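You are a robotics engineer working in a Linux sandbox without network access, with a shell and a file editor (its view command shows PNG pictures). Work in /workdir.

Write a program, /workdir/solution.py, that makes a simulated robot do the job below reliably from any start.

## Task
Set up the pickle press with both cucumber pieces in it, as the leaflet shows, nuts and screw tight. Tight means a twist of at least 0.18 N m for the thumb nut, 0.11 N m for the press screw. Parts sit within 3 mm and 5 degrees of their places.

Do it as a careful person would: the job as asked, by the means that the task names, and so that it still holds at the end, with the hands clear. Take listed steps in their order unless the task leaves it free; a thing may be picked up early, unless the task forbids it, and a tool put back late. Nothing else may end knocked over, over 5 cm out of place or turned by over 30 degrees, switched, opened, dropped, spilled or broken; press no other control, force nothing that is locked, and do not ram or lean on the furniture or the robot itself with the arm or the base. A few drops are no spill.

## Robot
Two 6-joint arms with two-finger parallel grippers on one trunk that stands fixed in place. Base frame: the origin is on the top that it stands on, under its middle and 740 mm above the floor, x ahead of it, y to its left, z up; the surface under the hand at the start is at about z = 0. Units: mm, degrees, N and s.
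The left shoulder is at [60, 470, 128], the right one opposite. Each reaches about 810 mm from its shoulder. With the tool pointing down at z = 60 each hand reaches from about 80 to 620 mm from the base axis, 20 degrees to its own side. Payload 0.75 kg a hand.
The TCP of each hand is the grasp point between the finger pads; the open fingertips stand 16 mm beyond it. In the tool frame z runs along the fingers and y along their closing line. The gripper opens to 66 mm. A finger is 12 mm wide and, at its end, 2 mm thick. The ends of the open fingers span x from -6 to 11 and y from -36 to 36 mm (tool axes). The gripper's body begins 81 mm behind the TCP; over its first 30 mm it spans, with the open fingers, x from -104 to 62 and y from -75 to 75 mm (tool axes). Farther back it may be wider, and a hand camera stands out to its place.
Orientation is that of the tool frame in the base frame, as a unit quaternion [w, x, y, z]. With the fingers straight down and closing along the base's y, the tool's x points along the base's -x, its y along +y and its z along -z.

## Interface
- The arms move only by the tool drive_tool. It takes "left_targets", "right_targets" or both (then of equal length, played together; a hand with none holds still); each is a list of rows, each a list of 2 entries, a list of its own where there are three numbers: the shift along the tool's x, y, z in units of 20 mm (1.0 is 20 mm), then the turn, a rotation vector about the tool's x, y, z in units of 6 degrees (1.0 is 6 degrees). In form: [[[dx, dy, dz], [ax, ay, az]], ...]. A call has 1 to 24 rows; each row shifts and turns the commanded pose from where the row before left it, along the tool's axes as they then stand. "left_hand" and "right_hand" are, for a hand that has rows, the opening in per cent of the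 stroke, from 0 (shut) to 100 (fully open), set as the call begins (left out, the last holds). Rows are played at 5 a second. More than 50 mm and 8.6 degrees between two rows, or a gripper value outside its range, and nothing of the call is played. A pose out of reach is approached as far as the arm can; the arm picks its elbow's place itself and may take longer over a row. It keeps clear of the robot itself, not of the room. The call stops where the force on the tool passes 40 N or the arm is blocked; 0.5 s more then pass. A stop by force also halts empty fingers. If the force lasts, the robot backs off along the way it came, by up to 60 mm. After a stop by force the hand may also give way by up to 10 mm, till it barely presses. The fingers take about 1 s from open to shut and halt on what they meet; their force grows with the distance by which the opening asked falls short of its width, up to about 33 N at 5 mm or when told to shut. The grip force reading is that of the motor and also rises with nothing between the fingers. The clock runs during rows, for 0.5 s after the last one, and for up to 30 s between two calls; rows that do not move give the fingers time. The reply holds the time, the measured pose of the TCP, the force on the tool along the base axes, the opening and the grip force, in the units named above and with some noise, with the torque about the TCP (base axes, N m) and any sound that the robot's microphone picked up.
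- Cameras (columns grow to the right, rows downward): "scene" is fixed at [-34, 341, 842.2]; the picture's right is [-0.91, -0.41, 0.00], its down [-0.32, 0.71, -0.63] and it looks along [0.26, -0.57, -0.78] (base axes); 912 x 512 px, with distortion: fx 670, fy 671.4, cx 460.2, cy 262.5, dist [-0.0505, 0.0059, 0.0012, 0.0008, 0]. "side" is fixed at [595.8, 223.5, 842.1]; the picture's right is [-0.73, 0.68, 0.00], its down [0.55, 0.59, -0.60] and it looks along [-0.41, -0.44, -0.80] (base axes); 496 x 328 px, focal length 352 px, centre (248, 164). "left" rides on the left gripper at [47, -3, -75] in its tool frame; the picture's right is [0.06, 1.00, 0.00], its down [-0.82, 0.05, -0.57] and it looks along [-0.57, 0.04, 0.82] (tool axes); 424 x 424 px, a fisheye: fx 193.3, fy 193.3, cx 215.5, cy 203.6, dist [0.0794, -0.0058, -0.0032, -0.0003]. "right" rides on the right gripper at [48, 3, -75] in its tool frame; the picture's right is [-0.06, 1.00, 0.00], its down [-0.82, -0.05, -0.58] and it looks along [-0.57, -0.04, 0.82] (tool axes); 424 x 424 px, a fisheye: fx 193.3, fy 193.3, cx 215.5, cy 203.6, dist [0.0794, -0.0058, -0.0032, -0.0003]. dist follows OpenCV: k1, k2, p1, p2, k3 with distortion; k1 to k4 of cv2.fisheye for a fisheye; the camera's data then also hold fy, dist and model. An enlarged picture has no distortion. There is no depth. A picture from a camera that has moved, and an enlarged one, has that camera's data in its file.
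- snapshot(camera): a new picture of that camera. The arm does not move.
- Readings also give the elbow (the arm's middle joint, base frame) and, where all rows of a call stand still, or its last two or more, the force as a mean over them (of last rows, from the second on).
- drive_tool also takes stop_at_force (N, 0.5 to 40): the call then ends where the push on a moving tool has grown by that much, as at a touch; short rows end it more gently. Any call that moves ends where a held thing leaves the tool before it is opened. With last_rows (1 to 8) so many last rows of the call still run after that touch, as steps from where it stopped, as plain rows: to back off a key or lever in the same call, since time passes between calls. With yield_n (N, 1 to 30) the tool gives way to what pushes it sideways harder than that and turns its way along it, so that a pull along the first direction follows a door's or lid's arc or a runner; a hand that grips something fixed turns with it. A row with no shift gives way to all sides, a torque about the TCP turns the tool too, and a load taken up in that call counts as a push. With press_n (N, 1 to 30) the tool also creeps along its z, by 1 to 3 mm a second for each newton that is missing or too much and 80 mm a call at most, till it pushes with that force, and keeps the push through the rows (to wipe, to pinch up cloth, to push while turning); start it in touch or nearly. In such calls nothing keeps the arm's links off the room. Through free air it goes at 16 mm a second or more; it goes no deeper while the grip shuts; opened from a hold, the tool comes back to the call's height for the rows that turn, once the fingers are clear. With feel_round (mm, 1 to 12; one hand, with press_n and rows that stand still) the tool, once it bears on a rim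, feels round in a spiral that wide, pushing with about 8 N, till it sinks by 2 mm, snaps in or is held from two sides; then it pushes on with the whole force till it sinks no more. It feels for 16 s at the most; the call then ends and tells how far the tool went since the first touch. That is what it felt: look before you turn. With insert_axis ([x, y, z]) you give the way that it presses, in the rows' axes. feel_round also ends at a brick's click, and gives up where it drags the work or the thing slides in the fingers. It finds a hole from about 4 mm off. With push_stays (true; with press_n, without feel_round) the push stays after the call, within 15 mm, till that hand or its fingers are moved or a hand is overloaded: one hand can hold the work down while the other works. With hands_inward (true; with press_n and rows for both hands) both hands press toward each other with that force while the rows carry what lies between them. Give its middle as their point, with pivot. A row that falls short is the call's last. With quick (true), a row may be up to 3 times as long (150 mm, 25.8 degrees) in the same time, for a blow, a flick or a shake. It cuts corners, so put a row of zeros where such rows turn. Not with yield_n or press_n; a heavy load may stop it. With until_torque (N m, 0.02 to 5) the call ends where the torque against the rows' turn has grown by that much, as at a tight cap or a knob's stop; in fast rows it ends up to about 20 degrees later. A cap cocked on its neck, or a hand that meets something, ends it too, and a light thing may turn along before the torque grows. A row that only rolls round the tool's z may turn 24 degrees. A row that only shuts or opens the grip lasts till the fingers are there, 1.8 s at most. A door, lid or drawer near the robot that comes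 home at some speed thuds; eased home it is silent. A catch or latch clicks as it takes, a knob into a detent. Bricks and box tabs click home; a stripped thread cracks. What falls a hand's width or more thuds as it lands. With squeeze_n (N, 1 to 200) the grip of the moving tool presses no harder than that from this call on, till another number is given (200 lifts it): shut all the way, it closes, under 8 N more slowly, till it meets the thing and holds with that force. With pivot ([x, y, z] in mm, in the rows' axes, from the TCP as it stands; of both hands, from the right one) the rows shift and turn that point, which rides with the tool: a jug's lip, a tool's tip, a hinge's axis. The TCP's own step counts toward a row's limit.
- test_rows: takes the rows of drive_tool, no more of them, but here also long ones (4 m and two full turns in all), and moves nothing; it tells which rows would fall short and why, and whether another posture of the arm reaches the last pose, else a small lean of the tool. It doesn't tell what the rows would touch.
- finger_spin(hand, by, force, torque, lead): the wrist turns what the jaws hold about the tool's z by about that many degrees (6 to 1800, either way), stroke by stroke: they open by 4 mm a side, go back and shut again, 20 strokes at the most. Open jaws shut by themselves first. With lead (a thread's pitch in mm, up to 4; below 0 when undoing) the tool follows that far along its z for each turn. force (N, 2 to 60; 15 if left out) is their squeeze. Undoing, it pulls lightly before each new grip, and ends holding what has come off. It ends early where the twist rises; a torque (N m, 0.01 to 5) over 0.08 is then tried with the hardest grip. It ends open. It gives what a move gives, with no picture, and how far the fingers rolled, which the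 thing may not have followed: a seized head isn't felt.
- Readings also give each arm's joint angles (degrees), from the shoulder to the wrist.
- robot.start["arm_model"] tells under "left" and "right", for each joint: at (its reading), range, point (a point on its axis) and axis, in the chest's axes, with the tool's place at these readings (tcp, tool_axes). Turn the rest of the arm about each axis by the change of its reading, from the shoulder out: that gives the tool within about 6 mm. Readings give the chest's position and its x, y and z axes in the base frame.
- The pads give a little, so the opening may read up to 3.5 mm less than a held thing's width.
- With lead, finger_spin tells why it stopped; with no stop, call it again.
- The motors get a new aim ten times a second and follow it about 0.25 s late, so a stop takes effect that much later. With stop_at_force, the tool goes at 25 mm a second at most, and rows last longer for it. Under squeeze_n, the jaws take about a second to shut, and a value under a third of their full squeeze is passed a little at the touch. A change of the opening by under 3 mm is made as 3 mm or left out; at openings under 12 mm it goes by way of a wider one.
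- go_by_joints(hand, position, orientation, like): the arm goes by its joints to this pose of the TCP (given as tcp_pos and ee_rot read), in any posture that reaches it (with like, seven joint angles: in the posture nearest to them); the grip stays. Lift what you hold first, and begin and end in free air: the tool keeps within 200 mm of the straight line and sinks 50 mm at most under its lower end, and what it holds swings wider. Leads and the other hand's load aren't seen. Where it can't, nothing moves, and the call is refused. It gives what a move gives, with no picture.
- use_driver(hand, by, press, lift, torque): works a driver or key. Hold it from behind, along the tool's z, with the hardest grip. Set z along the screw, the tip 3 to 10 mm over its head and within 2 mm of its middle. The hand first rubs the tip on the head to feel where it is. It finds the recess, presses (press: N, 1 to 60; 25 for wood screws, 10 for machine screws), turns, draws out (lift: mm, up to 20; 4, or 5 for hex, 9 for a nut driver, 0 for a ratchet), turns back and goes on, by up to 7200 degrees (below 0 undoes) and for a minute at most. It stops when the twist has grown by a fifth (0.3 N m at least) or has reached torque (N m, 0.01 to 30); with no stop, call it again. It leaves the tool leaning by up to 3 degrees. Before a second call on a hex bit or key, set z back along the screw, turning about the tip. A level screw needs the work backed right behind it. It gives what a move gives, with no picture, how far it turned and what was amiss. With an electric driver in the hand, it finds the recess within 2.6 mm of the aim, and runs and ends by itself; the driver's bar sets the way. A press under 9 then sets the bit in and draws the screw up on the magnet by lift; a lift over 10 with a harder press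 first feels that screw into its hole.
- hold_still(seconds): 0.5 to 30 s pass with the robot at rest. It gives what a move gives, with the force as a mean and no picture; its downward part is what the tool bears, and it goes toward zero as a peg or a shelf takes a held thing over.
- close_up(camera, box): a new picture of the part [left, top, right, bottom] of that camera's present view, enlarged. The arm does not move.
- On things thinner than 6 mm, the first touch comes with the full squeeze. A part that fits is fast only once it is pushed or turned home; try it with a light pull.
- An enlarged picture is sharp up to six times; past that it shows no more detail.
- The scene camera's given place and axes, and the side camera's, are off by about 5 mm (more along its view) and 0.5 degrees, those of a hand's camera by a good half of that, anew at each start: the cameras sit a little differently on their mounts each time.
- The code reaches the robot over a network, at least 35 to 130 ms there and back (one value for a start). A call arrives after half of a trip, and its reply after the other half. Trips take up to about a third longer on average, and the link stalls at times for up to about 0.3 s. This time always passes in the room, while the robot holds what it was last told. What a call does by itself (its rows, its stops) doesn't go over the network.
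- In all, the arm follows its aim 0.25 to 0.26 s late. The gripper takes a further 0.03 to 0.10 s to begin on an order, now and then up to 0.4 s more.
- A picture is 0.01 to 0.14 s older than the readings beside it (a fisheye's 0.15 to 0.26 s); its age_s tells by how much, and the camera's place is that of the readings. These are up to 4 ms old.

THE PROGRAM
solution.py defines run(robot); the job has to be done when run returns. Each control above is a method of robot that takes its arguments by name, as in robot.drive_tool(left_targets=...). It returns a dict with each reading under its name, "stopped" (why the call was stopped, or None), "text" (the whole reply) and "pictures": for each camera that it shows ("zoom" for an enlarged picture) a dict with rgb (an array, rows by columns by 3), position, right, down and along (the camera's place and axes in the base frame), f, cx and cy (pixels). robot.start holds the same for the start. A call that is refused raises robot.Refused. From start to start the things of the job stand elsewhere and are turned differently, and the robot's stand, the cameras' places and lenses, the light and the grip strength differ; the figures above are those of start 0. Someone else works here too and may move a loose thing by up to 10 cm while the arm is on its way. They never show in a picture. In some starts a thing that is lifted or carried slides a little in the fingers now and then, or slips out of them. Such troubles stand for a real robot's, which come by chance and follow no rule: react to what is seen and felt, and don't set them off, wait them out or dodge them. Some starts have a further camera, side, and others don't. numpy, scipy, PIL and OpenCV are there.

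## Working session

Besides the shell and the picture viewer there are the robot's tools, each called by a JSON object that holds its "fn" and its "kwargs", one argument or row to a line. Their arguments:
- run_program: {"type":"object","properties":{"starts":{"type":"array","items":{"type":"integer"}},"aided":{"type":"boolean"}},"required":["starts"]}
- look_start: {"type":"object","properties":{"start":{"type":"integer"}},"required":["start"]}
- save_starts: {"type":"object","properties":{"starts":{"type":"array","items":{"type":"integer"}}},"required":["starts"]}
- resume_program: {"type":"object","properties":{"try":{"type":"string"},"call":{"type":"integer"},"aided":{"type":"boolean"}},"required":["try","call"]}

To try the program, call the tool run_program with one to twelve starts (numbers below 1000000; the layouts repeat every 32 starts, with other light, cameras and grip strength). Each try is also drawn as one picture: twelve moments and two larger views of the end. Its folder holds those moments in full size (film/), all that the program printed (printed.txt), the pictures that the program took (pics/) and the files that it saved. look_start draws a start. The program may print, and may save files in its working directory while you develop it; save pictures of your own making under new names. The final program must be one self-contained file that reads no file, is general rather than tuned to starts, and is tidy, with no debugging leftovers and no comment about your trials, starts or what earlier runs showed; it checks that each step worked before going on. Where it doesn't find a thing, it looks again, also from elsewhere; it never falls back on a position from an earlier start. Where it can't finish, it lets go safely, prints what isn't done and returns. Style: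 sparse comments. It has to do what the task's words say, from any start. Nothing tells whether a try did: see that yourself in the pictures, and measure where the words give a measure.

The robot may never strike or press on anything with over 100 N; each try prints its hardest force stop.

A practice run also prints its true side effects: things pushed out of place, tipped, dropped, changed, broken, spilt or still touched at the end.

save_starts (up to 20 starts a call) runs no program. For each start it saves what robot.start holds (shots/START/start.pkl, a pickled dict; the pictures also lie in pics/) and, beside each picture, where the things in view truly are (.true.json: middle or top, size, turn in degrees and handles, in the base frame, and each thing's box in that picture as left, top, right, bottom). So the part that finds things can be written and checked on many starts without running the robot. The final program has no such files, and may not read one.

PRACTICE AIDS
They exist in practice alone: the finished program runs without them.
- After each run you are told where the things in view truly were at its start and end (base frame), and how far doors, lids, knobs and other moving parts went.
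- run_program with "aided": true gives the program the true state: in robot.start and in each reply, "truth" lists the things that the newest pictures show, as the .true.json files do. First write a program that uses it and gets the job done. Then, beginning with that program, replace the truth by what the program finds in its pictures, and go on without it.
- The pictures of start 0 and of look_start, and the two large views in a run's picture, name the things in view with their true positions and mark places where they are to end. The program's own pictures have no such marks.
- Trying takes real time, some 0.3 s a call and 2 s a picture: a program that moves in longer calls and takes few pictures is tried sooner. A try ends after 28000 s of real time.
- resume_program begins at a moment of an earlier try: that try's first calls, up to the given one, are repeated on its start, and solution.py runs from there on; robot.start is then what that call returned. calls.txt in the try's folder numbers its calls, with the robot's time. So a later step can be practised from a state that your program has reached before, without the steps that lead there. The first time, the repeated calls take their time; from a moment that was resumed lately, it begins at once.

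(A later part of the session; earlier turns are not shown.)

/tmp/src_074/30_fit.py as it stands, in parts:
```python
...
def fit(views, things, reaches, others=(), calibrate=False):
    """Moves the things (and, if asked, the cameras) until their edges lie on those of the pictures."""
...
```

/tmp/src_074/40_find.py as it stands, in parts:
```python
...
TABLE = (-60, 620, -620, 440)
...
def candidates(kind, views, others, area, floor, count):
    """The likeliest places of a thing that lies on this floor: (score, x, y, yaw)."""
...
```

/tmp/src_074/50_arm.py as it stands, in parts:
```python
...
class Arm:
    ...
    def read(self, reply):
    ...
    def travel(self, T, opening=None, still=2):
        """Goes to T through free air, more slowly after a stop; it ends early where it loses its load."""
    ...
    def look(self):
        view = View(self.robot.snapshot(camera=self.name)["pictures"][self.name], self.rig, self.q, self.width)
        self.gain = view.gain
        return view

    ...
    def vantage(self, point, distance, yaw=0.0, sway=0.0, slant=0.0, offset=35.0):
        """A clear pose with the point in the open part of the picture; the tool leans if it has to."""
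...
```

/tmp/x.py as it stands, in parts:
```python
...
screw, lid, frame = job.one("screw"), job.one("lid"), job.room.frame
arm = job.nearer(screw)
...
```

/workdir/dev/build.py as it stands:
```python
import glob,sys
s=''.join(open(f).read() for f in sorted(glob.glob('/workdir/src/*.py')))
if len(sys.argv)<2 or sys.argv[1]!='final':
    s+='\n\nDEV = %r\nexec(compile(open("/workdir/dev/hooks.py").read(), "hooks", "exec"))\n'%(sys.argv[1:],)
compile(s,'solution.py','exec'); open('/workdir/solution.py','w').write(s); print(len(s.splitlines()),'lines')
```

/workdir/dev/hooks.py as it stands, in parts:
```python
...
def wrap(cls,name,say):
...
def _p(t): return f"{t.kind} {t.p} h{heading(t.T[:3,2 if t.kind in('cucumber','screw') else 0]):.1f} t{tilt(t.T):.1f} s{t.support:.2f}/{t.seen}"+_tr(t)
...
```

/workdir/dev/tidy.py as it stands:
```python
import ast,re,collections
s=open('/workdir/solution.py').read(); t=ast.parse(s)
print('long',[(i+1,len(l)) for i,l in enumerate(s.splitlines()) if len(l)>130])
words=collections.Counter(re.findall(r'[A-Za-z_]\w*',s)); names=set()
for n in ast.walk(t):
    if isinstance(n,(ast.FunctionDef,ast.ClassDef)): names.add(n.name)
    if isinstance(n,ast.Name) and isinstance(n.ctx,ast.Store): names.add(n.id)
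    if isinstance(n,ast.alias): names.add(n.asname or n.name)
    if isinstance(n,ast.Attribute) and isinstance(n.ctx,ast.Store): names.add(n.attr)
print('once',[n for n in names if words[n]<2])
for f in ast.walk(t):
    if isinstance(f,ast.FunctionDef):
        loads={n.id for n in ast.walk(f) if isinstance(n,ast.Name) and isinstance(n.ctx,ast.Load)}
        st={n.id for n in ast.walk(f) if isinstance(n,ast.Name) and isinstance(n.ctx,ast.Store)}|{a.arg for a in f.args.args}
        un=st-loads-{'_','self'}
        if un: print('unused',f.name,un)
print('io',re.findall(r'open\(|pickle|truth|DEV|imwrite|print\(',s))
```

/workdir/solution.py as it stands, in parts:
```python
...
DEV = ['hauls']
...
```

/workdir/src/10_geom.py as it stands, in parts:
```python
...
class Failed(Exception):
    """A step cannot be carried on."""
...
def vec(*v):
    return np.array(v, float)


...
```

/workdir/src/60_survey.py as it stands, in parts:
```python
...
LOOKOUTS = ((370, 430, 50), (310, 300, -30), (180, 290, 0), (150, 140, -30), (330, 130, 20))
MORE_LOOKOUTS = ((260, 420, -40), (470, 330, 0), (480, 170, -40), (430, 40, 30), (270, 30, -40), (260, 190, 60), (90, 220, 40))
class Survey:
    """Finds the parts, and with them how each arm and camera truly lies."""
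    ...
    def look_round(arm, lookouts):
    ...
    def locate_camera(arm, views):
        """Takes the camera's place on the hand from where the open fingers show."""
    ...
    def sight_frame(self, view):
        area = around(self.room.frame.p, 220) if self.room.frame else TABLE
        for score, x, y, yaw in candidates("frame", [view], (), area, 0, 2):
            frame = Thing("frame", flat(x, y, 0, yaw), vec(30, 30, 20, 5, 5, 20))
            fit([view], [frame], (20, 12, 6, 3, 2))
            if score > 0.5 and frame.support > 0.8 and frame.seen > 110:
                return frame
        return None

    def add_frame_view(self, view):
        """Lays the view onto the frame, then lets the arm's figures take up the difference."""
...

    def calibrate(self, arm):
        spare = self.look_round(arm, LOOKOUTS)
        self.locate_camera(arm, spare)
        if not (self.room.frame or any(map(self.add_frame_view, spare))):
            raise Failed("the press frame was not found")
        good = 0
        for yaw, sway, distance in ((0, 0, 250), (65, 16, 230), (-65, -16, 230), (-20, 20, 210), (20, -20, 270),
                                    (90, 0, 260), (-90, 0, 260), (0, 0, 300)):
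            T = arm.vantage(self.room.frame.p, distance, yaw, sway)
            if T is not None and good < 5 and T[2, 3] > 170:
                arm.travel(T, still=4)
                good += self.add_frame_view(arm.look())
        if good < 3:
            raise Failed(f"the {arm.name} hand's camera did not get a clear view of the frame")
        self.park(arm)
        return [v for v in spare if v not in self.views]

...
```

```bash
cd /workdir && python3 - <<'E'
p='src/60_survey.py'; s=open(p).read()
s=s.replace('''            fit([view], [frame], (20, 12, 6, 3, 2))
            if score > 0.5 and frame.support > 0.8 and frame.seen > 110:
                return frame
''','''            for _ in range(2 if score > 0.5 else 0):
                fit([view], [frame], (20, 12, 6, 3, 2))
                if frame.support > 0.8 and frame.seen > 110:
                    return frame
''')
s=s.replace('''    def calibrate(self, arm):
        spare = self.look_round(arm, LOOKOUTS)
        self.locate_camera(arm, spare)
        if not (self.room.frame or any(map(self.add_frame_view, spare))):
            raise Failed("the press frame was not found")
''','''    def seek_frame(self, arm, views):
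        """Looks for the frame in these views, and then straight at whatever in them is most like it."""
        if any(map(self.add_frame_view, views)):
            return True
        for (_, x, y, _), yaw in itertools.product(candidates("frame", views, (), TABLE, 0, 1), (0, 60, -60)):
            T = arm.vantage(vec(x, y, 0), 280, yaw)
            if T is not None and T[2, 3] > 200:
                arm.travel(T, still=4)
                if self.add_frame_view(arm.look()):
                    return True
        return False

    def calibrate(self, arm):
        spare = self.look_round(arm, LOOKOUTS)
        self.locate_camera(arm, spare)
        if not (self.room.frame or self.seek_frame(arm, spare) or self.seek_frame(arm, self.look_round(arm, MORE_LOOKOUTS))):
            raise Failed("the press frame was not found")
''')
open(p,'w').write(s)
E
cat dev/trial.py; grep -n "def lay_onto" -B2 -A14 src/10_geom.py; cat src/90_steps.py
```

```text
STEPS=['survey','seat_dish','load_cucumbers','lay_lid','fit_yoke','tighten_nuts','tighten_screw','centre_lid','slide_back']
def run(robot):
    """DEV = [last step] or [last step, run to resume, checkpoint]; last step 'x' runs dev/x.py"""
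    t0=time.time(); robot=Tape(robot); steps=STEPS[:STEPS.index(DEV[0])+1] if DEV and DEV[0]!='x' else STEPS
    if len(DEV)>3:
        def far(o):
            st=pickle.load(open(f'/workdir/runs/{o[0]}/ck_{o[1]}.pkl','rb'))['arms']
            return sum(norm(vec(*d['reply'][d['name']+'_tcp_pos'])-robot.start[d['name']+'_tcp_pos']) for d in st)
        DEV[1:]=min(zip(DEV[1::2],DEV[2::2]),key=far); log('resumed',DEV); steps=STEPS[:min(7,STEPS.index(DEV[2])+2)] if DEV[0]=='survey' else steps
    if len(DEV)>1: job=restore(robot,f'/workdir/runs/{DEV[1]}/ck_{DEV[2]}.pkl'); steps=steps[STEPS.index(DEV[2])+1:]
    else: job=Job(robot)
    try:
        if DEV and DEV[0]=='x': exec(compile(open('/workdir/dev/x.py').read(),'x','exec'),dict(globals(),job=job,robot=robot)); steps=[]
        for name in steps:
            getattr(job,name)()
            if name=='survey':
                for a in job.arms: log(a.name,a.rig.x)
                for t in job.room.parts: log(_p(t),round(float(t.score),2))
            checkpoint(job,name)
        for a in job.arms: job.park(a)
    except Exception: log(traceback.format_exc())
    log('wall',round(time.time()-t0))
250-        return ok
251-
252:    def lay_onto(self, thing, seen):
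253-        """Moves the camera so that what it shows at the pose seen comes to lie on the thing."""
254-        self.slack = between(self.T, thing.T @ inv(seen) @ self.T)
255-        self.place()
256-
257-    def hand_mask(self, tool, width):
258-        """True where a hand's fingers or their rail fill the picture."""
259-        mask = np.zeros(self.rgb.shape[:2], np.uint8)
260-        for piece in gripper_pieces(width):
261-            uv = np.clip(self.project(apply(tool, piece)), -2e4, 2e4)
262-            cv2.fillConvexPoly(mask, cv2.convexHull(np.round(uv).astype(np.int32)), 1)
263-        size = 2 * int(max(3, self.f[0] / 100)) + 1
264-        return cv2.dilate(mask, np.ones((size, size), np.uint8))
265-
266-    def shows(self, uv):


# ---------------------------------------------------------------- the leaflet's steps

BED_Z, LID_Z = DISH_FLOOR + CUCUMBER_R, DISH_FLOOR + 2 * CUCUMBER_R
BEDDED, ROLLED = vec(8, 8, 0.1, 0.1, 0.1, 4), vec(8, 8, 3, 4, 4, 8)


class Job(Turner):
    def one(self, kind):
        return self.room.all(kind)[0]

    def built(self, kind):
        return [t for t in self.placed if t.kind == kind]

    def easiest(self, T, poses, opening, skip):
        """Of poses (cost, pose in the frame T), the easiest one and the arm for it, which is given the room."""
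        cost, arm, G = min(((cost + awkwardness(arm, T @ G, opening, skip), arm, G)
                            for arm in self.arms for cost, G in poses), key=lambda o: o[0])
        if cost == np.inf:
            raise Failed(f"no hand can get at the {skip[0].kind}")
        self.use(arm)
        return arm, G

    def seat_dish(self):
        dish = self.one("dish")

        def put(arm, grip, place):
            self.build_in(arm, grip, place, 25, SEAT_TOP - SEAT_Z, FAIR * (0.9, 0.9, 1, 1, 1, 0.6), 8)
            self.let_go(arm, grip.width, 18)
            off = self.check(arm, dish, place)
            return norm(off[:2]) < 2.8 and off[2] < 3 and norm(off[3:]) < 2.5

        self.bring(dish, lambda: halves(self.room.frame.T @ shift(z=SEAT_Z)), put)

    def in_dish(self, piece):
        x, y, z = apply(inv(self.one("dish").T), piece.p)
        return abs(x) < 20 and abs(y) < 30 and z < BED_Z + 5

    def side(self, piece):
        return np.copysign(1, apply(inv(self.one("dish").T), piece.p)[1])

    def lies_flat(self, arm, piece):
        """Tells whether a piece lies on the dish's floor; that is tried first, or its image in the wall may mislead."""
        side, views = self.side(piece), self.look_back(arm, piece)
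        before, dish = piece.T, self.one("dish").T
        beds = [(dish @ shift(0, y * side, BED_Z) @ turn(y=90), BEDDED, 8) for y in (22, 12, 2)]
        if not (self.refit(views, piece, beds) and piece.support > 0.62):
            sunk = shift(z=dish[2, 3] + BED_Z - before[2, 3]) @ before
            if not self.refit(views, piece, [(sunk, ROLLED, 8), (before, ASKEW, 12)]):
                self.search(piece, arm)
        return self.in_dish(piece)

    def make_room(self, piece):
        """Closed fingers roll a piece from the middle of the dish to its wall, or they would dig into it with the next."""
        dish = self.one("dish")
        for _ in range(4):
            (x, y, _), side = apply(inv(dish.T), piece.p), self.side(piece)
            if abs(y) > 14:
                return
            poses = [(cost, pinch(x, y - 22 * side, DISH_FLOOR + 18, flip, lean)) for flip in (0, 180) for lean, cost in LEANS]
            arm, G = self.easiest(dish.T, poses, 0, [piece, dish])
            arm.travel(arm.within_reach(dish.T @ shift(z=HOVER) @ G), OPEN, still=4)
            self.follow_frame([arm.look()])
            arm.go(dish.T @ shift(z=38) @ G, opening=0, still=5)
            arm.settle(dish.T @ shift(z=35) @ G, FAIR * 1.6)
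            arm.go(dish.T @ G, dish.T @ shift(y=27 * side - y) @ G, pace=6, learn=False)
            arm.lift(HOVER, learn=False)
            piece.T = pose(dish.T[:3, 1] * (22 * side - y)) @ piece.T
            self.lies_flat(arm, piece)
        raise Failed("the first cucumber piece leaves no room for the second")

    def load_cucumbers(self):
        dish, pieces = self.one("dish"), self.room.all("cucumber")

        def goals():
            sides = [-self.side(t) for t in self.built("cucumber")] or [-1, 1]
            return [dish.T @ shift(0, 17 * s, BED_Z + 4) @ turn(x=s * roll) @ turn(z=flip) @ turn(y=90)
                    for s in sides for roll in (10, 24, 38) for flip in (0, 180)]

        def put(arm, grip, place):
            piece = arm.held
            self.build_in(arm, grip, place, 62, 46, FAIR * 1.6, 14)
            y = apply(inv(dish.T), piece.p)[1]
            arm.go(pose(dish.T[:3, 1] * (np.copysign(21, y) - y)) @ arm.T, learn=False)
            self.let_go(arm, grip.width, 5)
            well = self.lies_flat(arm, piece)
            self.placed = [t for t in self.placed if t not in pieces or self.lies_flat(arm, t)]
            return well

        for piece in pieces * 2:
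            if piece not in self.placed:
                for first in self.built("cucumber"):
                    self.make_room(first)
                self.bring(piece, goals, put, self.in_dish)
        if len(self.built("cucumber")) < len(pieces):
            raise Failed("the cucumber pieces do not stay in the dish")

    def lay_lid(self):
        dish, lid = self.one("dish"), self.one("lid")
        self.guide = dish

        def put(arm, grip, place):
            self.build_in(arm, grip, place, 35, 17, FAIR, 6, 25)
            arm.settle(shift(*between(lid.T, self.room.frame.T @ place)[:2]) @ arm.T, FINE)
            self.let_go(arm, grip.width)
            off = self.check(arm, lid, place)
            return norm(off[:2]) < 2.2 and off[2] < 4 and norm(off[3:]) < 5

        self.bring(lid, lambda: halves(dish.T @ shift(z=LID_Z)), put)

    def fit_yoke(self):
        yoke, self.guide = self.one("yoke"), None

        def put(arm, grip, place):
            self.build_in(arm, grip, place, 55, STUD_TOP - SHOULDER_Z, FINE * (1.2, 1.2, 1, 0.7, 0.7, 0.17), 12)
            self.let_go(arm, grip.width)
            off = self.check(arm, yoke, place)
            return norm(off[:2]) < 3 and off[2] < 3 and norm(off[3:]) < 3

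        self.bring(yoke, lambda: halves(self.room.frame.T @ shift(z=SHOULDER_Z)), put)

    def tighten_nuts(self):
        frame = self.room.frame
        for nut in self.room.all("nut"):
            def goals():
                sides = [-np.copysign(1, apply(inv(frame.T), t.p)[0]) for t in self.built("nut")] or [-1, 1]
                return [frame.T @ flat(POST_X * s, 0, NUT_START, yaw) for s in sides for yaw in range(0, 360, 45)]

            def put(arm, grip, place):
                self.build_in(arm, grip, place, 30, STUD_TOP - NUT_START, FINE * 1.2, 4.5, 20)
                return self.fasten(arm, nut, place)

            self.bring(nut, goals, put)

    def tighten_screw(self):
        screw, yoke = self.one("screw"), self.one("yoke")
        self.guide = yoke

        def put(arm, grip, place):
            self.build_in(arm, grip, place, 20, 4.5, FINE * (1.2, 1.2, 1, 2, 2, 2), 2.5)
            return self.fasten(arm, screw, place)

        self.bring(screw, lambda: [yoke.T @ flat(0, 0, SCREW_START - SHOULDER_Z, yaw) for yaw in range(0, 360, 15)], put)

    def lid_astray(self, arm):
        """How far the lid lies from the middle of the dish or of the frame, whichever is more."""
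        frame, dish, lid = self.room.frame, self.one("dish"), self.one("lid")
        self.use(arm)
        for yaw in (0, 60, -60, 0):
            T = arm.vantage(lid.p, 170, yaw)
            if T is not None:
                arm.travel(T, OPEN, still=4)
                views = self.close_look(arm, dish)
                if not self.follow_frame(views[:1]):
                    self.find_frame(arm)
                elif self.refit(views, dish, [(dish.T, SEATED, 4)]):
                    spots = (0, 0), (2, 2), (2, -2), (-2, 2), (-2, -2)
                    if self.refit(views, lid, [(dish.T @ shift(x, y, LID_Z), SEATED, 3) for x, y in spots]):
                        return max(apart(lid.T, dish.T), apart(lid.T, frame.T))
        raise Failed("the lid could not be seen under the yoke")

    def draw_lid(self):
        """The fingertips, astride the yoke, bear on the lid and draw it to the middle."""
        dish, lid = self.one("dish"), self.one("lid")
        poses = [(cost, pinch(x, 0, 8, flip, lean)) for x in (-42, -34, 34, 42) for flip in (0, 180) for lean, cost in LEANS]
        arm, G = self.easiest(lid.T, poses, 54, [lid])
        arm.travel(arm.within_reach(lid.T @ shift(z=HOVER + 15) @ G), 54, still=4)
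        self.follow_frame([arm.look()])
        T, way = lid.T @ G, ((dish.p + self.room.frame.p) / 2 - lid.p) * (1, 1, 0)
        arm.go(shift(z=8) @ T, pace=15)
        arm.settle(shift(z=4) @ T, FAIR)
        arm.slide(T, way)
        arm.lift(HOVER + 15, pace=15, learn=False)
        lid.T = pose(way) @ lid.T

    def centre_lid(self):
        """The lid may have rolled aside on the cucumbers; then the screw is eased to set it right."""
        screw, self.guide = self.one("screw"), None
        arm = self.nearer(screw)
        for tries in itertools.count():
            if self.lid_astray(arm) < 1.9 + 0.25 * tries:
                return
            if tries == 3:
                raise Failed("the lid stays off the middle")
            self.ease(arm, screw)
            with contextlib.suppress(Failed):
                for _ in range(4):
                    if self.lid_astray(arm) < 1.5:
                        break
                    self.draw_lid()
            if not self.fasten(arm, screw, inv(self.room.frame.T) @ screw.T):
                raise Failed("the screw has come off its thread")

    def haul(self):
        """A hand takes the yoke, well clear of the knob that overhangs it, and slides the press home."""
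        frame, yoke = self.room.frame, self.one("yoke")
        poses = [(3 * cost, pinch(x, 0, 3, flip, lean)) for x in (-48, 48) for flip in (0, 180) for lean, cost in LEANS]
        arm, G = self.easiest(yoke.T, poses, 56, [yoke])
        arm.travel(arm.within_reach(yoke.T @ G @ shift(z=-HOVER - 15)), OPEN, still=4)
        self.follow_frame([arm.look()])
        if arm.go(yoke.T @ G, pace=15, opening=56):
            arm.settle(yoke.T @ G, ROUGH, 3)
            arm.fingers(0, squeeze_n=200)
            before, taken = levelled(frame.T), arm.T
            arm.go(self.room.home @ inv(before) @ taken, pace=3, learn=False)
            arm.drive(arm.resting_rows() + [STILL] * 2)
            self.move_frame(levelled(arm.T @ inv(taken) @ before) @ inv(before))
        self.let_go(arm, 0, 20)
        self.look_back(arm, yoke)

    def slide_back(self):
        """The strokes may have walked the loose press away; sliding it back may in turn shift the lid."""
        for tries in itertools.count():
            off = between(self.room.home, self.room.frame.T)
            if norm(off[:2]) < 36 and abs(off[5]) < 20:
                return
            if tries == 4:
                raise Failed("the press stays out of its place")
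            self.haul()
            self.centre_lid()

    def clear_hands(self):
        for arm in self.arms:
            self.park(arm)

    def abandon(self):
        """Puts down what a hand still holds and takes the hands away."""
        for arm in self.arms:
            try:
                if arm.held:
                    self.put_down(arm, arm.grip)
                arm.held = None
                arm.fingers(OPEN)
                arm.go(arm.within_reach(arm.T @ shift(z=-30)), learn=False)
                self.park(arm)
            except (Failed, Retry, self.robot.Refused) as error:
                print(f"The {arm.name} hand could not be taken away: {error}.")


def run(robot):
    job = Job(robot)
    steps = [("find the parts", job.survey), ("seat the dish", job.seat_dish), ("lay in the cucumbers", job.load_cucumbers),
             ("lay on the lid", job.lay_lid), ("fit the yoke", job.fit_yoke), ("tighten the nuts", job.tighten_nuts),
             ("tighten the press screw", job.tighten_screw), ("centre the lid", job.centre_lid),
             ("slide the press home", job.slide_back), ("take the hands away", job.clear_hands)]
    for done, (_, step) in enumerate(steps):
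        try:
            step()
        except Exception as error:
            print(f"Stopped: {error}. Not done: {', '.join(name for name, _ in steps[done:])}.")
            job.abandon()
            return
    print("The pickle press is set up.")
```

```bash
cd /workdir && cat >> dev/hooks.py <<'E'
wrap(Survey,'add_frame_view',lambda r,s,v:f'  FRAMEVIEW #{s.robot.n} {r}'+(f' {_p(s.room.frame)}' if r else ''))
if 'blind' in DEV:
    DEV.remove('blind'); _sf=Survey.sight_frame; _cnt=itertools.count()
    def sight_frame(s,v):
        n=5 if int(abs(s.robot.start['right_tcp_pos'][0])*10)%2 else 8
        return None if next(_cnt)<n else _sf(s,v)
    Survey.sight_frame=sight_frame
E
python3 dev/build.py survey blind
```

```text
2138 lines
```

{"fn": "run_program", "kwargs": {
  "starts": [287,95,191,152],
  "aided": true
}}

```text
start 287: the program ran to its end; ended at 102 s after 49 calls; force stops 0; side effects: none; picture: runs/076_start287/film.png
truly, at the start (base frame, mm): enamel dish middle [444.0, 149.0, 25.0], turned -85.0 degrees; cucumber piece middle [264.0, 93.0, 21.0], turned -91.0 degrees; cucumber piece middle [219.0, -137.0, 15.0], turned 112.0 degrees; drop lid middle [154.0, -318.0, 15.0], turned -79.0 degrees; yoke bar middle [97.0, -35.0, 8.0], turned -89.0 degrees; thumb nut middle [315.0, -408.0, 8.0], turned -14.0 degrees; thumb nut middle [382.0, -525.0, 8.0], turned 115.0 degrees; press screw middle [433.0, -416.0, 21.0], turned -39.0 degrees; lock knob middle [355.0, 470.0, 159.0], turned -90.0 degrees; filter housing middle [355.0, 470.0, 87.0], turned 90.0 degrees; stained cartridge middle [355.0, 470.0, 70.0], turned 90.0 degrees; screw stand middle [300.0, -298.0, 11.0], turned -90.0 degrees; leaflet middle [614.0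, 500.0, 133.0], turned -90.0 degrees; new cartridge middle [335.0, 300.0, 38.0], turned 90.0 degrees; steel tray middle [335.0, 660.0, 14.0], turned -90.0 degrees; press frame middle [395.0, -120.0, 62.0], turned -90.0 degrees
truly, at the end (base frame, mm): enamel dish middle [444.0, 149.0, 25.0], turned -85.0 degrees; cucumber piece middle [264.0, 93.0, 21.0], turned -91.0 degrees; cucumber piece middle [219.0, -137.0, 15.0], turned 112.0 degrees; drop lid middle [154.0, -318.0, 15.0], turned -79.0 degrees; yoke bar middle [97.0, -35.0, 8.0], turned -89.0 degrees; thumb nut middle [315.0, -408.0, 8.0], turned -14.0 degrees; thumb nut middle [382.0, -525.0, 8.0], turned 115.0 degrees; press screw middle [433.0, -416.0, 21.0], turned -39.0 degrees; lock knob middle [355.0, 470.0, 159.0], turned -90.0 degrees; filter housing middle [355.0, 470.0, 87.0], turned 90.0 degrees; stained cartridge middle [355.0, 470.0, 70.0], turned 90.0 degrees; new cartridge middle [335.0, 300.0, 38.0], turned 90.0 degrees; screw stand middle [300.0, -298.0, 11.0], turned -90.0 degrees; leaflet middle [614.0, 500.0, 133.0], turned -90.0 degrees; steel tray middle [335.0, 660.0, 14.0], turned -90.0 degrees; press frame middle [395.0, -120.0, 62.0], turned -90.0 degrees

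start 95: the program ran to its end; ended at 139 s after 68 calls; force stops 0; side effects: none; picture: runs/076_start95/film.png
truly, at the start (base frame, mm): enamel dish middle [444.0, 149.0, 25.0], turned -85.0 degrees; cucumber piece middle [264.0, 93.0, 21.0], turned -91.0 degrees; cucumber piece middle [219.0, -137.0, 15.0], turned 112.0 degrees; drop lid middle [154.0, -318.0, 15.0], turned -79.0 degrees; yoke bar middle [97.0, -35.0, 8.0], turned -89.0 degrees; thumb nut middle [314.0, -408.0, 8.0], turned -14.0 degrees; thumb nut middle [381.0, -525.0, 8.0], turned 115.0 degrees; press screw middle [433.0, -416.0, 21.0], turned -39.0 degrees; lock knob middle [355.0, 470.0, 159.0], turned -90.0 degrees; sealing collar middle [355.0, 470.0, 116.0], turned -90.0 degrees; filter housing middle [355.0, 470.0, 87.0], turned 90.0 degrees; stained cartridge middle [355.0, 470.0, 70.0], turned 90.0 degrees; leaflet middle [614.0, 500.0, 133.0], turned -90.0 degrees; new cartridge middle [335.0, 300.0, 38.0], turned 90.0 degrees; steel tray middle [335.0, 660.0, 14.0], turned -90.0 degrees; screw stand middle [300.0, -298.0, 11.0], turned -90.0 degrees
truly, at the end (base frame, mm): enamel dish middle [444.0, 149.0, 25.0], turned -85.0 degrees; cucumber piece middle [264.0, 93.0, 21.0], turned -91.0 degrees; cucumber piece middle [219.0, -137.0, 15.0], turned 112.0 degrees; drop lid middle [154.0, -318.0, 15.0], turned -79.0 degrees; yoke bar middle [97.0, -35.0, 8.0], turned -89.0 degrees; thumb nut middle [314.0, -408.0, 8.0], turned -14.0 degrees; thumb nut middle [381.0, -525.0, 8.0], turned 115.0 degrees; press screw middle [433.0, -416.0, 21.0], turned -39.0 degrees; lock knob middle [355.0, 470.0, 159.0], turned -90.0 degrees; filter housing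 middle [355.0, 470.0, 87.0], turned 90.0 degrees; stained cartridge middle [355.0, 470.0, 70.0], turned 90.0 degrees; new cartridge middle [335.0, 300.0, 38.0], turned 90.0 degrees; screw stand middle [300.0, -298.0, 11.0], turned -90.0 degrees; leaflet middle [614.0, 500.0, 133.0], turned -90.0 degrees; press frame middle [395.0, -120.0, 62.0], turned -90.0 degrees; bamboo board middle [295.0, 92.0, 5.0], turned -91.0 degrees

start 191: the program ran to its end; ended at 146 s after 68 calls; force stops 0; side effects: none; picture: runs/076_start191/film.png
truly, at the start (base frame, mm): enamel dish middle [444.0, 149.0, 25.0], turned -85.0 degrees; cucumber piece middle [264.0, 93.0, 21.0], turned -91.0 degrees; cucumber piece middle [219.0, -137.0, 15.0], turned 112.0 degrees; drop lid middle [154.0, -318.0, 15.0], turned -79.0 degrees; yoke bar middle [97.0, -35.0, 8.0], turned -89.0 degrees; thumb nut middle [315.0, -408.0, 8.0], turned -14.0 degrees; thumb nut middle [382.0, -525.0, 8.0], turned 115.0 degrees; press screw middle [433.0, -416.0, 21.0], turned -39.0 degrees; bamboo board middle [295.0, 92.0, 5.0], turned -91.0 degrees; press frame middle [395.0, -120.0, 62.0], turned -90.0 degrees; screw stand middle [300.0, -298.0, 11.0], turned -90.0 degrees; new cartridge middle [335.0, 300.0, 38.0], turned 90.0 degrees; leaflet middle [583.0, -162.0, 133.0], turned -90.0 degrees
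truly, at the end (base frame, mm): enamel dish middle [444.0, 149.0, 25.0], turned -85.0 degrees; cucumber piece middle [264.0, 93.0, 21.0], turned -91.0 degrees; cucumber piece middle [219.0, -137.0, 15.0], turned 112.0 degrees; drop lid middle [154.0, -318.0, 15.0], turned -79.0 degrees; yoke bar middle [97.0, -35.0, 8.0], turned -89.0 degrees; thumb nut middle [315.0, -408.0, 8.0], turned -14.0 degrees; thumb nut middle [382.0, -525.0, 8.0], turned 115.0 degrees; press screw middle [433.0, -416.0, 21.0], turned -39.0 degrees; lock knob middle [355.0, 470.0, 159.0], turned -90.0 degrees; filter housing middle [355.0, 470.0, 87.0], turned 90.0 degrees; stained cartridge middle [355.0, 470.0, 70.0], turned 90.0 degrees; new cartridge middle [335.0, 300.0, 38.0], turned 90.0 degrees; screw stand middle [300.0, -298.0, 11.0], turned -90.0 degrees; leaflet middle [614.0, 500.0, 133.0], turned -90.0 degrees; press frame middle [395.0, -120.0, 62.0], turned -90.0 degrees; bamboo board middle [295.0, 92.0, 5.0], turned -91.0 degrees

start 152: the program ran to its end; ended at 107 s after 50 calls; force stops 0; side effects: none; picture: runs/076_start152/film.png
truly, at the start (base frame, mm): enamel dish middle [470.0, 185.0, 25.0], turned 2.0 degrees; cucumber piece middle [154.0, 39.0, 15.0], turned 114.0 degrees; cucumber piece middle [443.0, 50.0, 15.0], turned -28.0 degrees; drop lid middle [433.0, -372.0, 15.0], turned 123.0 degrees; yoke bar middle [272.0, -104.0, 8.0], turned -91.0 degrees; thumb nut middle [143.0, -237.0, 8.0], turned -111.0 degrees; thumb nut middle [218.0, -379.0, 8.0], turned -35.0 degrees; press screw middle [146.0, -113.0, 21.0], turned -1.0 degrees; press frame middle [395.0, -120.0, 62.0], turned -90.0 degrees; bamboo board middle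 [275.0, 95.0, 5.0], turned -90.0 degrees; screw stand middle [300.0, -298.0, 11.0], turned -90.0 degrees; leaflet middle [614.0, -120.0, 133.0], turned -90.0 degrees; new cartridge middle [335.0, 300.0, 38.0], turned 90.0 degrees; lock knob middle [355.0, 470.0, 159.0], turned -90.0 degrees; sealing collar middle [355.0, 470.0, 116.0], turned -90.0 degrees; filter housing middle [355.0, 470.0, 87.0], turned 90.0 degrees
truly, at the end (base frame, mm): enamel dish middle [470.0, 185.0, 25.0], turned 2.0 degrees; cucumber piece middle [154.0, 39.0, 15.0], turned 114.0 degrees; cucumber piece middle [443.0, 50.0, 15.0], turned -28.0 degrees; drop lid middle [433.0, -372.0, 15.0], turned 123.0 degrees; yoke bar middle [272.0, -104.0, 8.0], turned -91.0 degrees; thumb nut middle [143.0, -237.0, 8.0], turned -111.0 degrees; thumb nut middle [218.0, -379.0, 8.0], turned -35.0 degrees; press screw middle [146.0, -113.0, 21.0], turned -1.0 degrees; lock knob middle [355.0, 470.0, 159.0], turned -90.0 degrees; filter housing middle [355.0, 470.0, 87.0], turned 90.0 degrees; stained cartridge middle [355.0, 470.0, 70.0], turned 90.0 degrees; new cartridge middle [335.0, 300.0, 38.0], turned 90.0 degrees; screw stand middle [300.0, -298.0, 11.0], turned -90.0 degrees; leaflet middle [614.0, 500.0, 133.0], turned -90.0 degrees; steel tray middle [335.0, 660.0, 14.0], turned -90.0 degrees; press frame middle [395.0, -120.0, 62.0], turned -90.0 degrees
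```

```bash
cd /workdir && for r in 287 95 191 152; do echo == $r; cut -c1-190 runs/076_start$r/log.txt; done
```

```text
== 287
[  17.2]   FRAMEVIEW #13 False
[  17.2]   FRAMEVIEW #13 False
[  17.2]   FRAMEVIEW #13 False
[  17.2]   FRAMEVIEW #13 False
[  17.2]   FRAMEVIEW #13 False
[  20.5]   FRAMEVIEW #15 True frame [ 394.21 -106.83    0.  ] h90.5 t0.0 s0.96/232 TRUE [395.0, -120.0, 62.0] -90.0 0
[  23.3]   FRAMEVIEW #17 True frame [ 391.71 -102.84    0.01] h91.1 t0.1 s0.96/459 TRUE [395.0, -120.0, 62.0] -90.0 0
[  27.4]   FRAMEVIEW #19 True frame [ 391.76 -104.28    0.01] h91.5 t0.2 s0.94/667 TRUE [395.0, -120.0, 62.0] -90.0 0
[  34.0]   FRAMEVIEW #22 True frame [ 391.9  -104.51    0.05] h91.0 t0.4 s0.94/894 TRUE [395.0, -120.0, 62.0] -90.0 0
[  38.4]   FRAMEVIEW #24 True frame [ 391.97 -104.45    0.1 ] h91.5 t0.5 s0.95/1137 TRUE [395.0, -120.0, 62.0] -90.0 0
[  42.7]   FRAMEVIEW #26 True frame [ 391.89 -104.71    0.14] h91.9 t0.6 s0.92/1322 TRUE [395.0, -120.0, 62.0] -90.0 0
[  63.5]   FRAMEVIEW #39 True frame [ 405.36 -117.3     0.17] h89.8 t0.6 s0.92/1546 TRUE [395.0, -120.0, 62.0] -90.0 0
[  67.8]   FRAMEVIEW #41 True frame [ 407.   -119.18    0.2 ] h89.4 t0.6 s0.91/1746 TRUE [395.0, -120.0, 62.0] -90.0 0
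[  73.7]   FRAMEVIEW #43 True frame [ 405.24 -117.44    0.27] h90.1 t0.6 s0.93/1982 TRUE [395.0, -120.0, 62.0] -90.0 0
[  78.8]   FRAMEVIEW #45 True frame [ 405.01 -117.15    0.32] h90.1 t0.6 s0.92/2190 TRUE [395.0, -120.0, 62.0] -90.0 0
[  83.5]   FRAMEVIEW #47 True frame [ 404.91 -117.15    0.36] h90.4 t0.6 s0.92/2419 TRUE [395.0, -120.0, 62.0] -90.0 0
[  87.7] right [-1.47 -0.21 -0.73  5.63 -1.08 -0.15 -0.16 -0.76 -1.27 -0.19  3.54 -0.24 -0.15 -0.  ]
[  87.7] left [ 0.1  -0.5   0.99  1.68 -0.9  -3.67  0.14 -0.38  0.67  0.29  0.75  0.19 -0.17 -0.1 ]
[  87.7] frame [ 400.96 -114.04    0.63] h90.5 t0.3 s0.88/3705 0.0
[  87.7] cucumber [ 224.69 -132.16   14.96] h112.3 t90.8 s0.95/1010 TRUE [219.0, -137.0, 15.0] 112.0 0 0.84
[  87.7] cucumber [268.55  97.71  18.74] h89.1 t90.3 s0.78/969 TRUE [264.0, 93.0, 21.0] -91.0 0 0.82
[  87.7] board [298.93  97.64  -0.64] h89.3 t0.1 s0.97/311 0.89
[  87.7] screw [ 425.08 -397.26   23.22] h139.5 t91.6 s0.86/163 TRUE [433.0, -416.0, 21.0] -39.0 90 0.8
[  87.7] yoke [102.16 -31.72  -0.03] h91.7 t0.1 s0.97/1377 TRUE [97.0, -35.0, 8.0] -89.0 0 0.81
[  87.7] lid [ 160.76 -313.44    0.83] h101.5 t0.1 s0.96/715 TRUE [154.0, -318.0, 15.0] -79.0 0 0.93
[  87.7] stand [ 307.06 -292.83    0.66] h0.4 t0.0 s0.98/634 TRUE [300.0, -298.0, 11.0] -90.0 0 0.82
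[  87.7] nut [ 321.56 -403.04    0.19] h4.0 t0.0 s0.97/156 TRUE [315.0, -408.0, 8.0] -14.0 0 0.87
[  87.7] nut [ 389.44 -519.73    0.06] h-4.6 t0.0 s0.72/91 TRUE [382.0, -525.0, 8.0] 115.0 0 0.92
[  87.7] dish [446.6  155.67   0.11] h95.5 t0.0 s0.91/1013 TRUE [444.0, 149.0, 25.0] -85.0 0 0.73
[  87.7] cartridge [335.52 305.72  -0.12] h3.4 t0.0 s0.98/96 TRUE [335.0, 300.0, 38.0] 90.0 0 0.69
[ 102.1] == checkpoint survey call 49
[ 102.1] wall 80
== 95
[  19.8]   FRAMEVIEW #14 False
[  19.8]   FRAMEVIEW #14 False
[  19.8]   FRAMEVIEW #14 False
[  19.8]   FRAMEVIEW #14 False
[  19.8]   FRAMEVIEW #14 False
[  22.9]   FRAMEVIEW #16 False
[  26.0]   FRAMEVIEW #18 False
[  30.9]   FRAMEVIEW #20 False
[  53.0]   FRAMEVIEW #34 True frame [ 396.61 -102.77   -0.  ] h90.6 t0.0 s0.94/190
[  57.5]   FRAMEVIEW #36 True frame [ 396.67 -101.41   -0.04] h92.1 t0.2 s0.93/408 TRUE [395.0, -120.0, 62.0] -90.0 0
[  62.3]   FRAMEVIEW #38 True frame [ 396.12 -103.05   -0.07] h91.8 t0.4 s0.92/614 TRUE [395.0, -120.0, 62.0] -90.0 0
[  70.4]   FRAMEVIEW #41 True frame [ 394.37 -103.8    -0.07] h91.9 t0.5 s0.94/845 TRUE [395.0, -120.0, 62.0] -90.0 0
[  75.3]   FRAMEVIEW #43 True frame [ 392.67 -105.19   -0.04] h91.7 t0.6 s0.93/1056 TRUE [395.0, -120.0, 62.0] -90.0 0
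[  79.5]   FRAMEVIEW #45 True frame [ 392.58 -105.21    0.02] h91.8 t0.6 s0.92/1263 TRUE [395.0, -120.0, 62.0] -90.0 0
[ 100.2]   FRAMEVIEW #58 True frame [ 404.79 -116.92    0.06] h89.8 t0.6 s0.92/1492 TRUE [395.0, -120.0, 62.0] -90.0 0
[ 104.2]   FRAMEVIEW #60 True frame [ 405.87 -118.31    0.1 ] h89.6 t0.6 s0.91/1697 TRUE [395.0, -120.0, 62.0] -90.0 0
[ 109.9]   FRAMEVIEW #62 True frame [ 404.57 -116.93    0.17] h89.9 t0.6 s0.92/1908 TRUE [395.0, -120.0, 62.0] -90.0 0
[ 114.8]   FRAMEVIEW #64 True frame [ 404.74 -117.18    0.23] h89.9 t0.6 s0.91/2104 TRUE [395.0, -120.0, 62.0] -90.0 0
[ 119.4]   FRAMEVIEW #66 True frame [ 404.34 -116.91    0.29] h90.1 t0.6 s0.91/2318 TRUE [395.0, -120.0, 62.0] -90.0 0
[ 123.5] right [-1.4  -0.21 -0.67  5.49 -1.25 -0.23 -0.29 -0.77  1.19 -1.47  0.33 -0.18 -0.09 -0.01]
[ 123.5] left [ 0.15 -0.56  1.03  1.7  -0.88 -3.81  0.24 -0.49  0.9   1.39 -1.9  -0.    0.02 -0.11]
[ 123.5] frame [ 401.31 -113.51    0.62] h90.3 t0.4 s0.88/3619 0.0
[ 123.5] cucumber [ 224.79 -131.29   14.15] h112.4 t91.4 s0.96/1046 TRUE [219.0, -137.0, 15.0] 112.0 0 0.85
[ 123.5] cucumber [269.12  98.26  18.1 ] h89.3 t90.2 s0.78/899 TRUE [264.0, 93.0, 21.0] -91.0 0 0.82
[ 123.5] board [299.46  98.15  -0.32] h89.2 t0.1 s0.99/320 0.87
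[ 123.5] screw [ 425.76 -397.25   21.93] h139.1 t90.7 s0.94/196 TRUE [433.0, -416.0, 21.0] -39.0 90 0.86
[ 123.5] yoke [102.34 -31.26  -0.35] h91.8 t0.1 s0.97/746 TRUE [97.0, -35.0, 8.0] -89.0 0 0.8
[ 123.5] lid [ 160.8  -312.9     0.55] h101.3 t0.1 s0.95/968 TRUE [154.0, -318.0, 15.0] -79.0 0 0.9
[ 123.5] stand [ 306.83 -292.23    0.59] h0.3 t0.0 s0.98/719 TRUE [300.0, -298.0, 11.0] -90.0 0 0.84
[ 123.5] nut [ 321.51 -402.93    0.01] h0.8 t0.0 s0.99/158 TRUE [314.0, -408.0, 8.0] -14.0 0 0.89
[ 123.5] nut [ 389.74 -520.13    0.07] h-4.0 t0.0 s0.94/138 TRUE [381.0, -525.0, 8.0] 115.0 0 0.93
[ 123.5] dish [447.6  156.08  -0.03] h95.3 t0.1 s0.85/882 TRUE [444.0, 149.0, 25.0] -85.0 0 0.53
[ 123.5] cartridge [335.67 306.55  -0.08] h0.3 t0.0 s0.92/87 TRUE [335.0, 300.0, 38.0] 90.0 0 0.56
[ 139.3] == checkpoint survey call 68
[ 139.3] wall 101
== 191
[  19.2]   FRAMEVIEW #13 False
[  19.2]   FRAMEVIEW #13 False
[  19.2]   FRAMEVIEW #13 False
[  19.2]   FRAMEVIEW #13 False
[  19.2]   FRAMEVIEW #13 False
[  22.4]   FRAMEVIEW #15 False
[  25.5]   FRAMEVIEW #17 False
[  30.4]   FRAMEVIEW #19 False
[  52.8]   FRAMEVIEW #33 True frame [ 406.56 -106.34   -0.  ] h92.0 t0.0 s0.83/161
[  57.5]   FRAMEVIEW #35 True frame [407.75 -96.23   0.01] h92.4 t0.0 s0.77/336 TRUE [395.0, -120.0, 62.0] -90.0 0
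[  62.3]   FRAMEVIEW #37 True frame [404.41 -98.18  -0.03] h92.2 t0.1 s0.75/505 TRUE [395.0, -120.0, 62.0] -90.0 0
[  70.5]   FRAMEVIEW #40 True frame [399.85 -99.96  -0.05] h92.2 t0.2 s0.79/725 TRUE [395.0, -120.0, 62.0] -90.0 0
[  75.4]   FRAMEVIEW #42 True frame [ 394.02 -103.53   -0.03] h91.7 t0.3 s0.93/1081 TRUE [395.0, -120.0, 62.0] -90.0 0
[  79.6]   FRAMEVIEW #44 True frame [ 392.44 -104.04    0.07] h91.7 t0.4 s0.92/1284 TRUE [395.0, -120.0, 62.0] -90.0 0
[ 100.7]   FRAMEVIEW #57 True frame [ 403.35 -114.86    0.14] h89.9 t0.5 s0.92/1514 TRUE [395.0, -120.0, 62.0] -90.0 0
[ 105.5]   FRAMEVIEW #59 True frame [ 404.09 -115.91    0.21] h89.8 t0.5 s0.92/1733 TRUE [395.0, -120.0, 62.0] -90.0 0
[ 113.6]   FRAMEVIEW #62 True frame [ 403.36 -115.01    0.31] h90.0 t0.5 s0.93/1972 TRUE [395.0, -120.0, 62.0] -90.0 0
[ 118.6]   FRAMEVIEW #64 True frame [ 405.22 -116.82    0.4 ] h89.8 t0.5 s0.92/2157 TRUE [395.0, -120.0, 62.0] -90.0 0
[ 124.0]   FRAMEVIEW #66 True frame [ 405.29 -116.89    0.48] h89.9 t0.6 s0.92/2390 TRUE [395.0, -120.0, 62.0] -90.0 0
[ 128.1] right [-1.53 -0.2  -0.76  5.51 -1.16 -0.15 -0.2  -0.76  6.72 -2.41  1.45 -0.25  0.01 -0.  ]
[ 128.1] left [ 0.2  -0.29  0.51  1.67 -0.65 -3.51  0.3   0.06 -1.25 -0.75  4.29  0.    0.06 -0.1 ]
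[ 128.1] frame [ 402.4  -114.16    0.72] h90.3 t0.4 s0.86/3707 TRUE [395.0, -120.0, 62.0] -90.0 0 0.0
[ 128.1] cucumber [ 225.93 -131.66   14.31] h112.3 t91.3 s0.92/1146 TRUE [219.0, -137.0, 15.0] 112.0 0 0.83
[ 128.1] cucumber [270.49  98.21  17.57] h88.9 t89.7 s0.70/898 TRUE [264.0, 93.0, 21.0] -91.0 0 0.75
[ 128.1] board [300.55  97.8   -0.44] h88.9 t0.0 s0.94/280 0.81
[ 128.1] screw [ 425.96 -398.07   21.71] h139.8 t90.5 s0.82/186 TRUE [433.0, -416.0, 21.0] -39.0 90 0.85
[ 128.1] yoke [103.36 -31.45  -0.3 ] h91.6 t0.1 s0.93/718 TRUE [97.0, -35.0, 8.0] -89.0 0 0.77
[ 128.1] lid [ 161.15 -313.      0.63] h101.0 t0.1 s0.93/961 TRUE [154.0, -318.0, 15.0] -79.0 0 0.93
[ 128.1] stand [ 307.5  -292.73    0.56] h0.1 t0.0 s0.93/603 TRUE [300.0, -298.0, 11.0] -90.0 0 0.85
[ 128.1] nut [ 321.81 -403.16    0.03] h1.8 t0.0 s1.00/160 TRUE [315.0, -408.0, 8.0] -14.0 0 0.92
[ 128.1] nut [ 389.8 -520.9    0.1] h-2.9 t0.0 s0.97/148 TRUE [382.0, -525.0, 8.0] 115.0 0 0.94
[ 128.1] dish [448.71 155.68  -0.01] h95.3 t0.0 s0.75/820 TRUE [444.0, 149.0, 25.0] -85.0 0 0.67
[ 128.1] cartridge [337.27 305.3   -0.04] h6.9 t0.0 s0.92/90 TRUE [335.0, 300.0, 38.0] 90.0 0 0.63
[ 146.3] == checkpoint survey call 68
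[ 146.3] wall 108
== 152
[  21.5]   FRAMEVIEW #14 False
[  21.5]   FRAMEVIEW #14 False
[  21.5]   FRAMEVIEW #14 False
[  21.5]   FRAMEVIEW #14 False
[  21.5]   FRAMEVIEW #14 False
[  24.4]   FRAMEVIEW #16 True frame [ 398.58 -126.74    0.  ] h87.7 t0.0 s0.96/229 TRUE [395.0, -120.0, 62.0] -90.0 0
[  27.1]   FRAMEVIEW #18 True frame [ 400.91 -127.86   -0.  ] h88.7 t0.0 s0.96/459 TRUE [395.0, -120.0, 62.0] -90.0 0
[  31.2]   FRAMEVIEW #20 True frame [ 400.24 -129.18    0.01] h88.9 t0.0 s0.93/660 TRUE [395.0, -120.0, 62.0] -90.0 0
[  37.1]   FRAMEVIEW #22 True frame [ 399.75 -129.57    0.03] h89.1 t0.1 s0.94/892 TRUE [395.0, -120.0, 62.0] -90.0 0
[  41.7]   FRAMEVIEW #24 True frame [ 400.3  -129.65    0.05] h88.9 t0.2 s0.94/1074 TRUE [395.0, -120.0, 62.0] -90.0 0
[  45.5]   FRAMEVIEW #26 True frame [ 401.42 -128.89    0.06] h88.7 t0.2 s0.93/1279 TRUE [395.0, -120.0, 62.0] -90.0 0
[  66.8]   FRAMEVIEW #39 True frame [ 396.82 -123.83    0.06] h89.4 t0.2 s0.92/1487 TRUE [395.0, -120.0, 62.0] -90.0 0
[  71.0]   FRAMEVIEW #41 True frame [ 400.41 -127.08    0.06] h88.8 t0.3 s0.91/1681 TRUE [395.0, -120.0, 62.0] -90.0 0
[  77.6]   FRAMEVIEW #44 True frame [ 398.93 -125.61   -0.01] h88.9 t0.3 s0.91/1897 TRUE [395.0, -120.0, 62.0] -90.0 0
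[  81.4]   FRAMEVIEW #46 True frame [ 399.7  -126.41   -0.05] h88.7 t0.3 s0.90/2066 TRUE [395.0, -120.0, 62.0] -90.0 0
[  86.3]   FRAMEVIEW #48 True frame [ 399.1  -125.73   -0.1 ] h89.0 t0.3 s0.90/2286 TRUE [395.0, -120.0, 62.0] -90.0 0
[  90.2] right [ 0.72  0.33 -0.41 -3.32  0.17 -2.25 -0.18  0.54 -0.78  0.46  0.74  0.32 -0.15 -0.06]
[  90.2] left [ 0.    0.09 -0.18 -0.62 -1.16 -3.93 -0.33  0.02 -1.26 -1.67 -1.17 -0.13  0.25 -0.11]
[  90.2] frame [ 398.32 -123.72    0.3 ] h89.7 t0.2 s0.87/3579 0.0
[  90.2] cucumber [448.05  48.    14.48] h152.1 t89.5 s0.80/1206 TRUE [443.0, 50.0, 15.0] -28.0 0 0.77
[  90.2] cucumber [157.03  37.07  13.67] h113.8 t91.4 s0.92/855 TRUE [154.0, 39.0, 15.0] 114.0 0 0.73
[  90.2] board [279.08  92.61  -0.39] h89.8 t0.1 s0.87/347 0.79
[  90.2] screw [ 127.32 -115.35   20.53] h178.5 t90.2 s0.92/186 TRUE [146.0, -113.0, 21.0] -1.0 90 0.84
[  90.2] yoke [ 274.49 -107.54   -0.78] h89.3 t0.1 s0.94/2824 TRUE [272.0, -104.0, 8.0] -91.0 0 0.91
[  90.2] lid [ 435.87 -376.66    0.44] h122.2 t0.1 s0.95/1200 TRUE [433.0, -372.0, 15.0] 123.0 0 0.88
[  90.2] stand [ 302.23 -301.63   -0.23] h-0.3 t0.0 s1.00/656 TRUE [300.0, -298.0, 11.0] -90.0 0 0.76
[  90.2] nut [ 220.01 -382.36   -0.21] h-8.5 t0.0 s0.93/149 TRUE [218.0, -379.0, 8.0] -35.0 0 0.87
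[  90.2] nut [ 145.09 -239.67   -0.32] h-9.6 t0.0 s0.91/146 TRUE [143.0, -237.0, 8.0] -111.0 0 0.83
[  90.2] dish [473.37 181.31   0.18] h2.3 t0.1 s0.61/520 TRUE [470.0, 185.0, 25.0] 2.0 0 0.49
[  90.2] cartridge [338.38 297.55  -0.07] h6.0 t0.0 s0.55/53 TRUE [335.0, 300.0, 38.0] 90.0 0 0.43
[ 106.6] == checkpoint survey call 50
[ 106.6] wall 82
```

```bash
cd /workdir && python3 dev/build.py final && python3 dev/tidy.py; cp solution.py /tmp/solution_final_077.py; rm -rf /tmp/src_077; cp -r src /tmp/src_077
```

```text
2134 lines
long []
once ['run']
unused edges {'origin'}
io ['pickle', 'print(', 'print(', 'print(', 'pickle']
```

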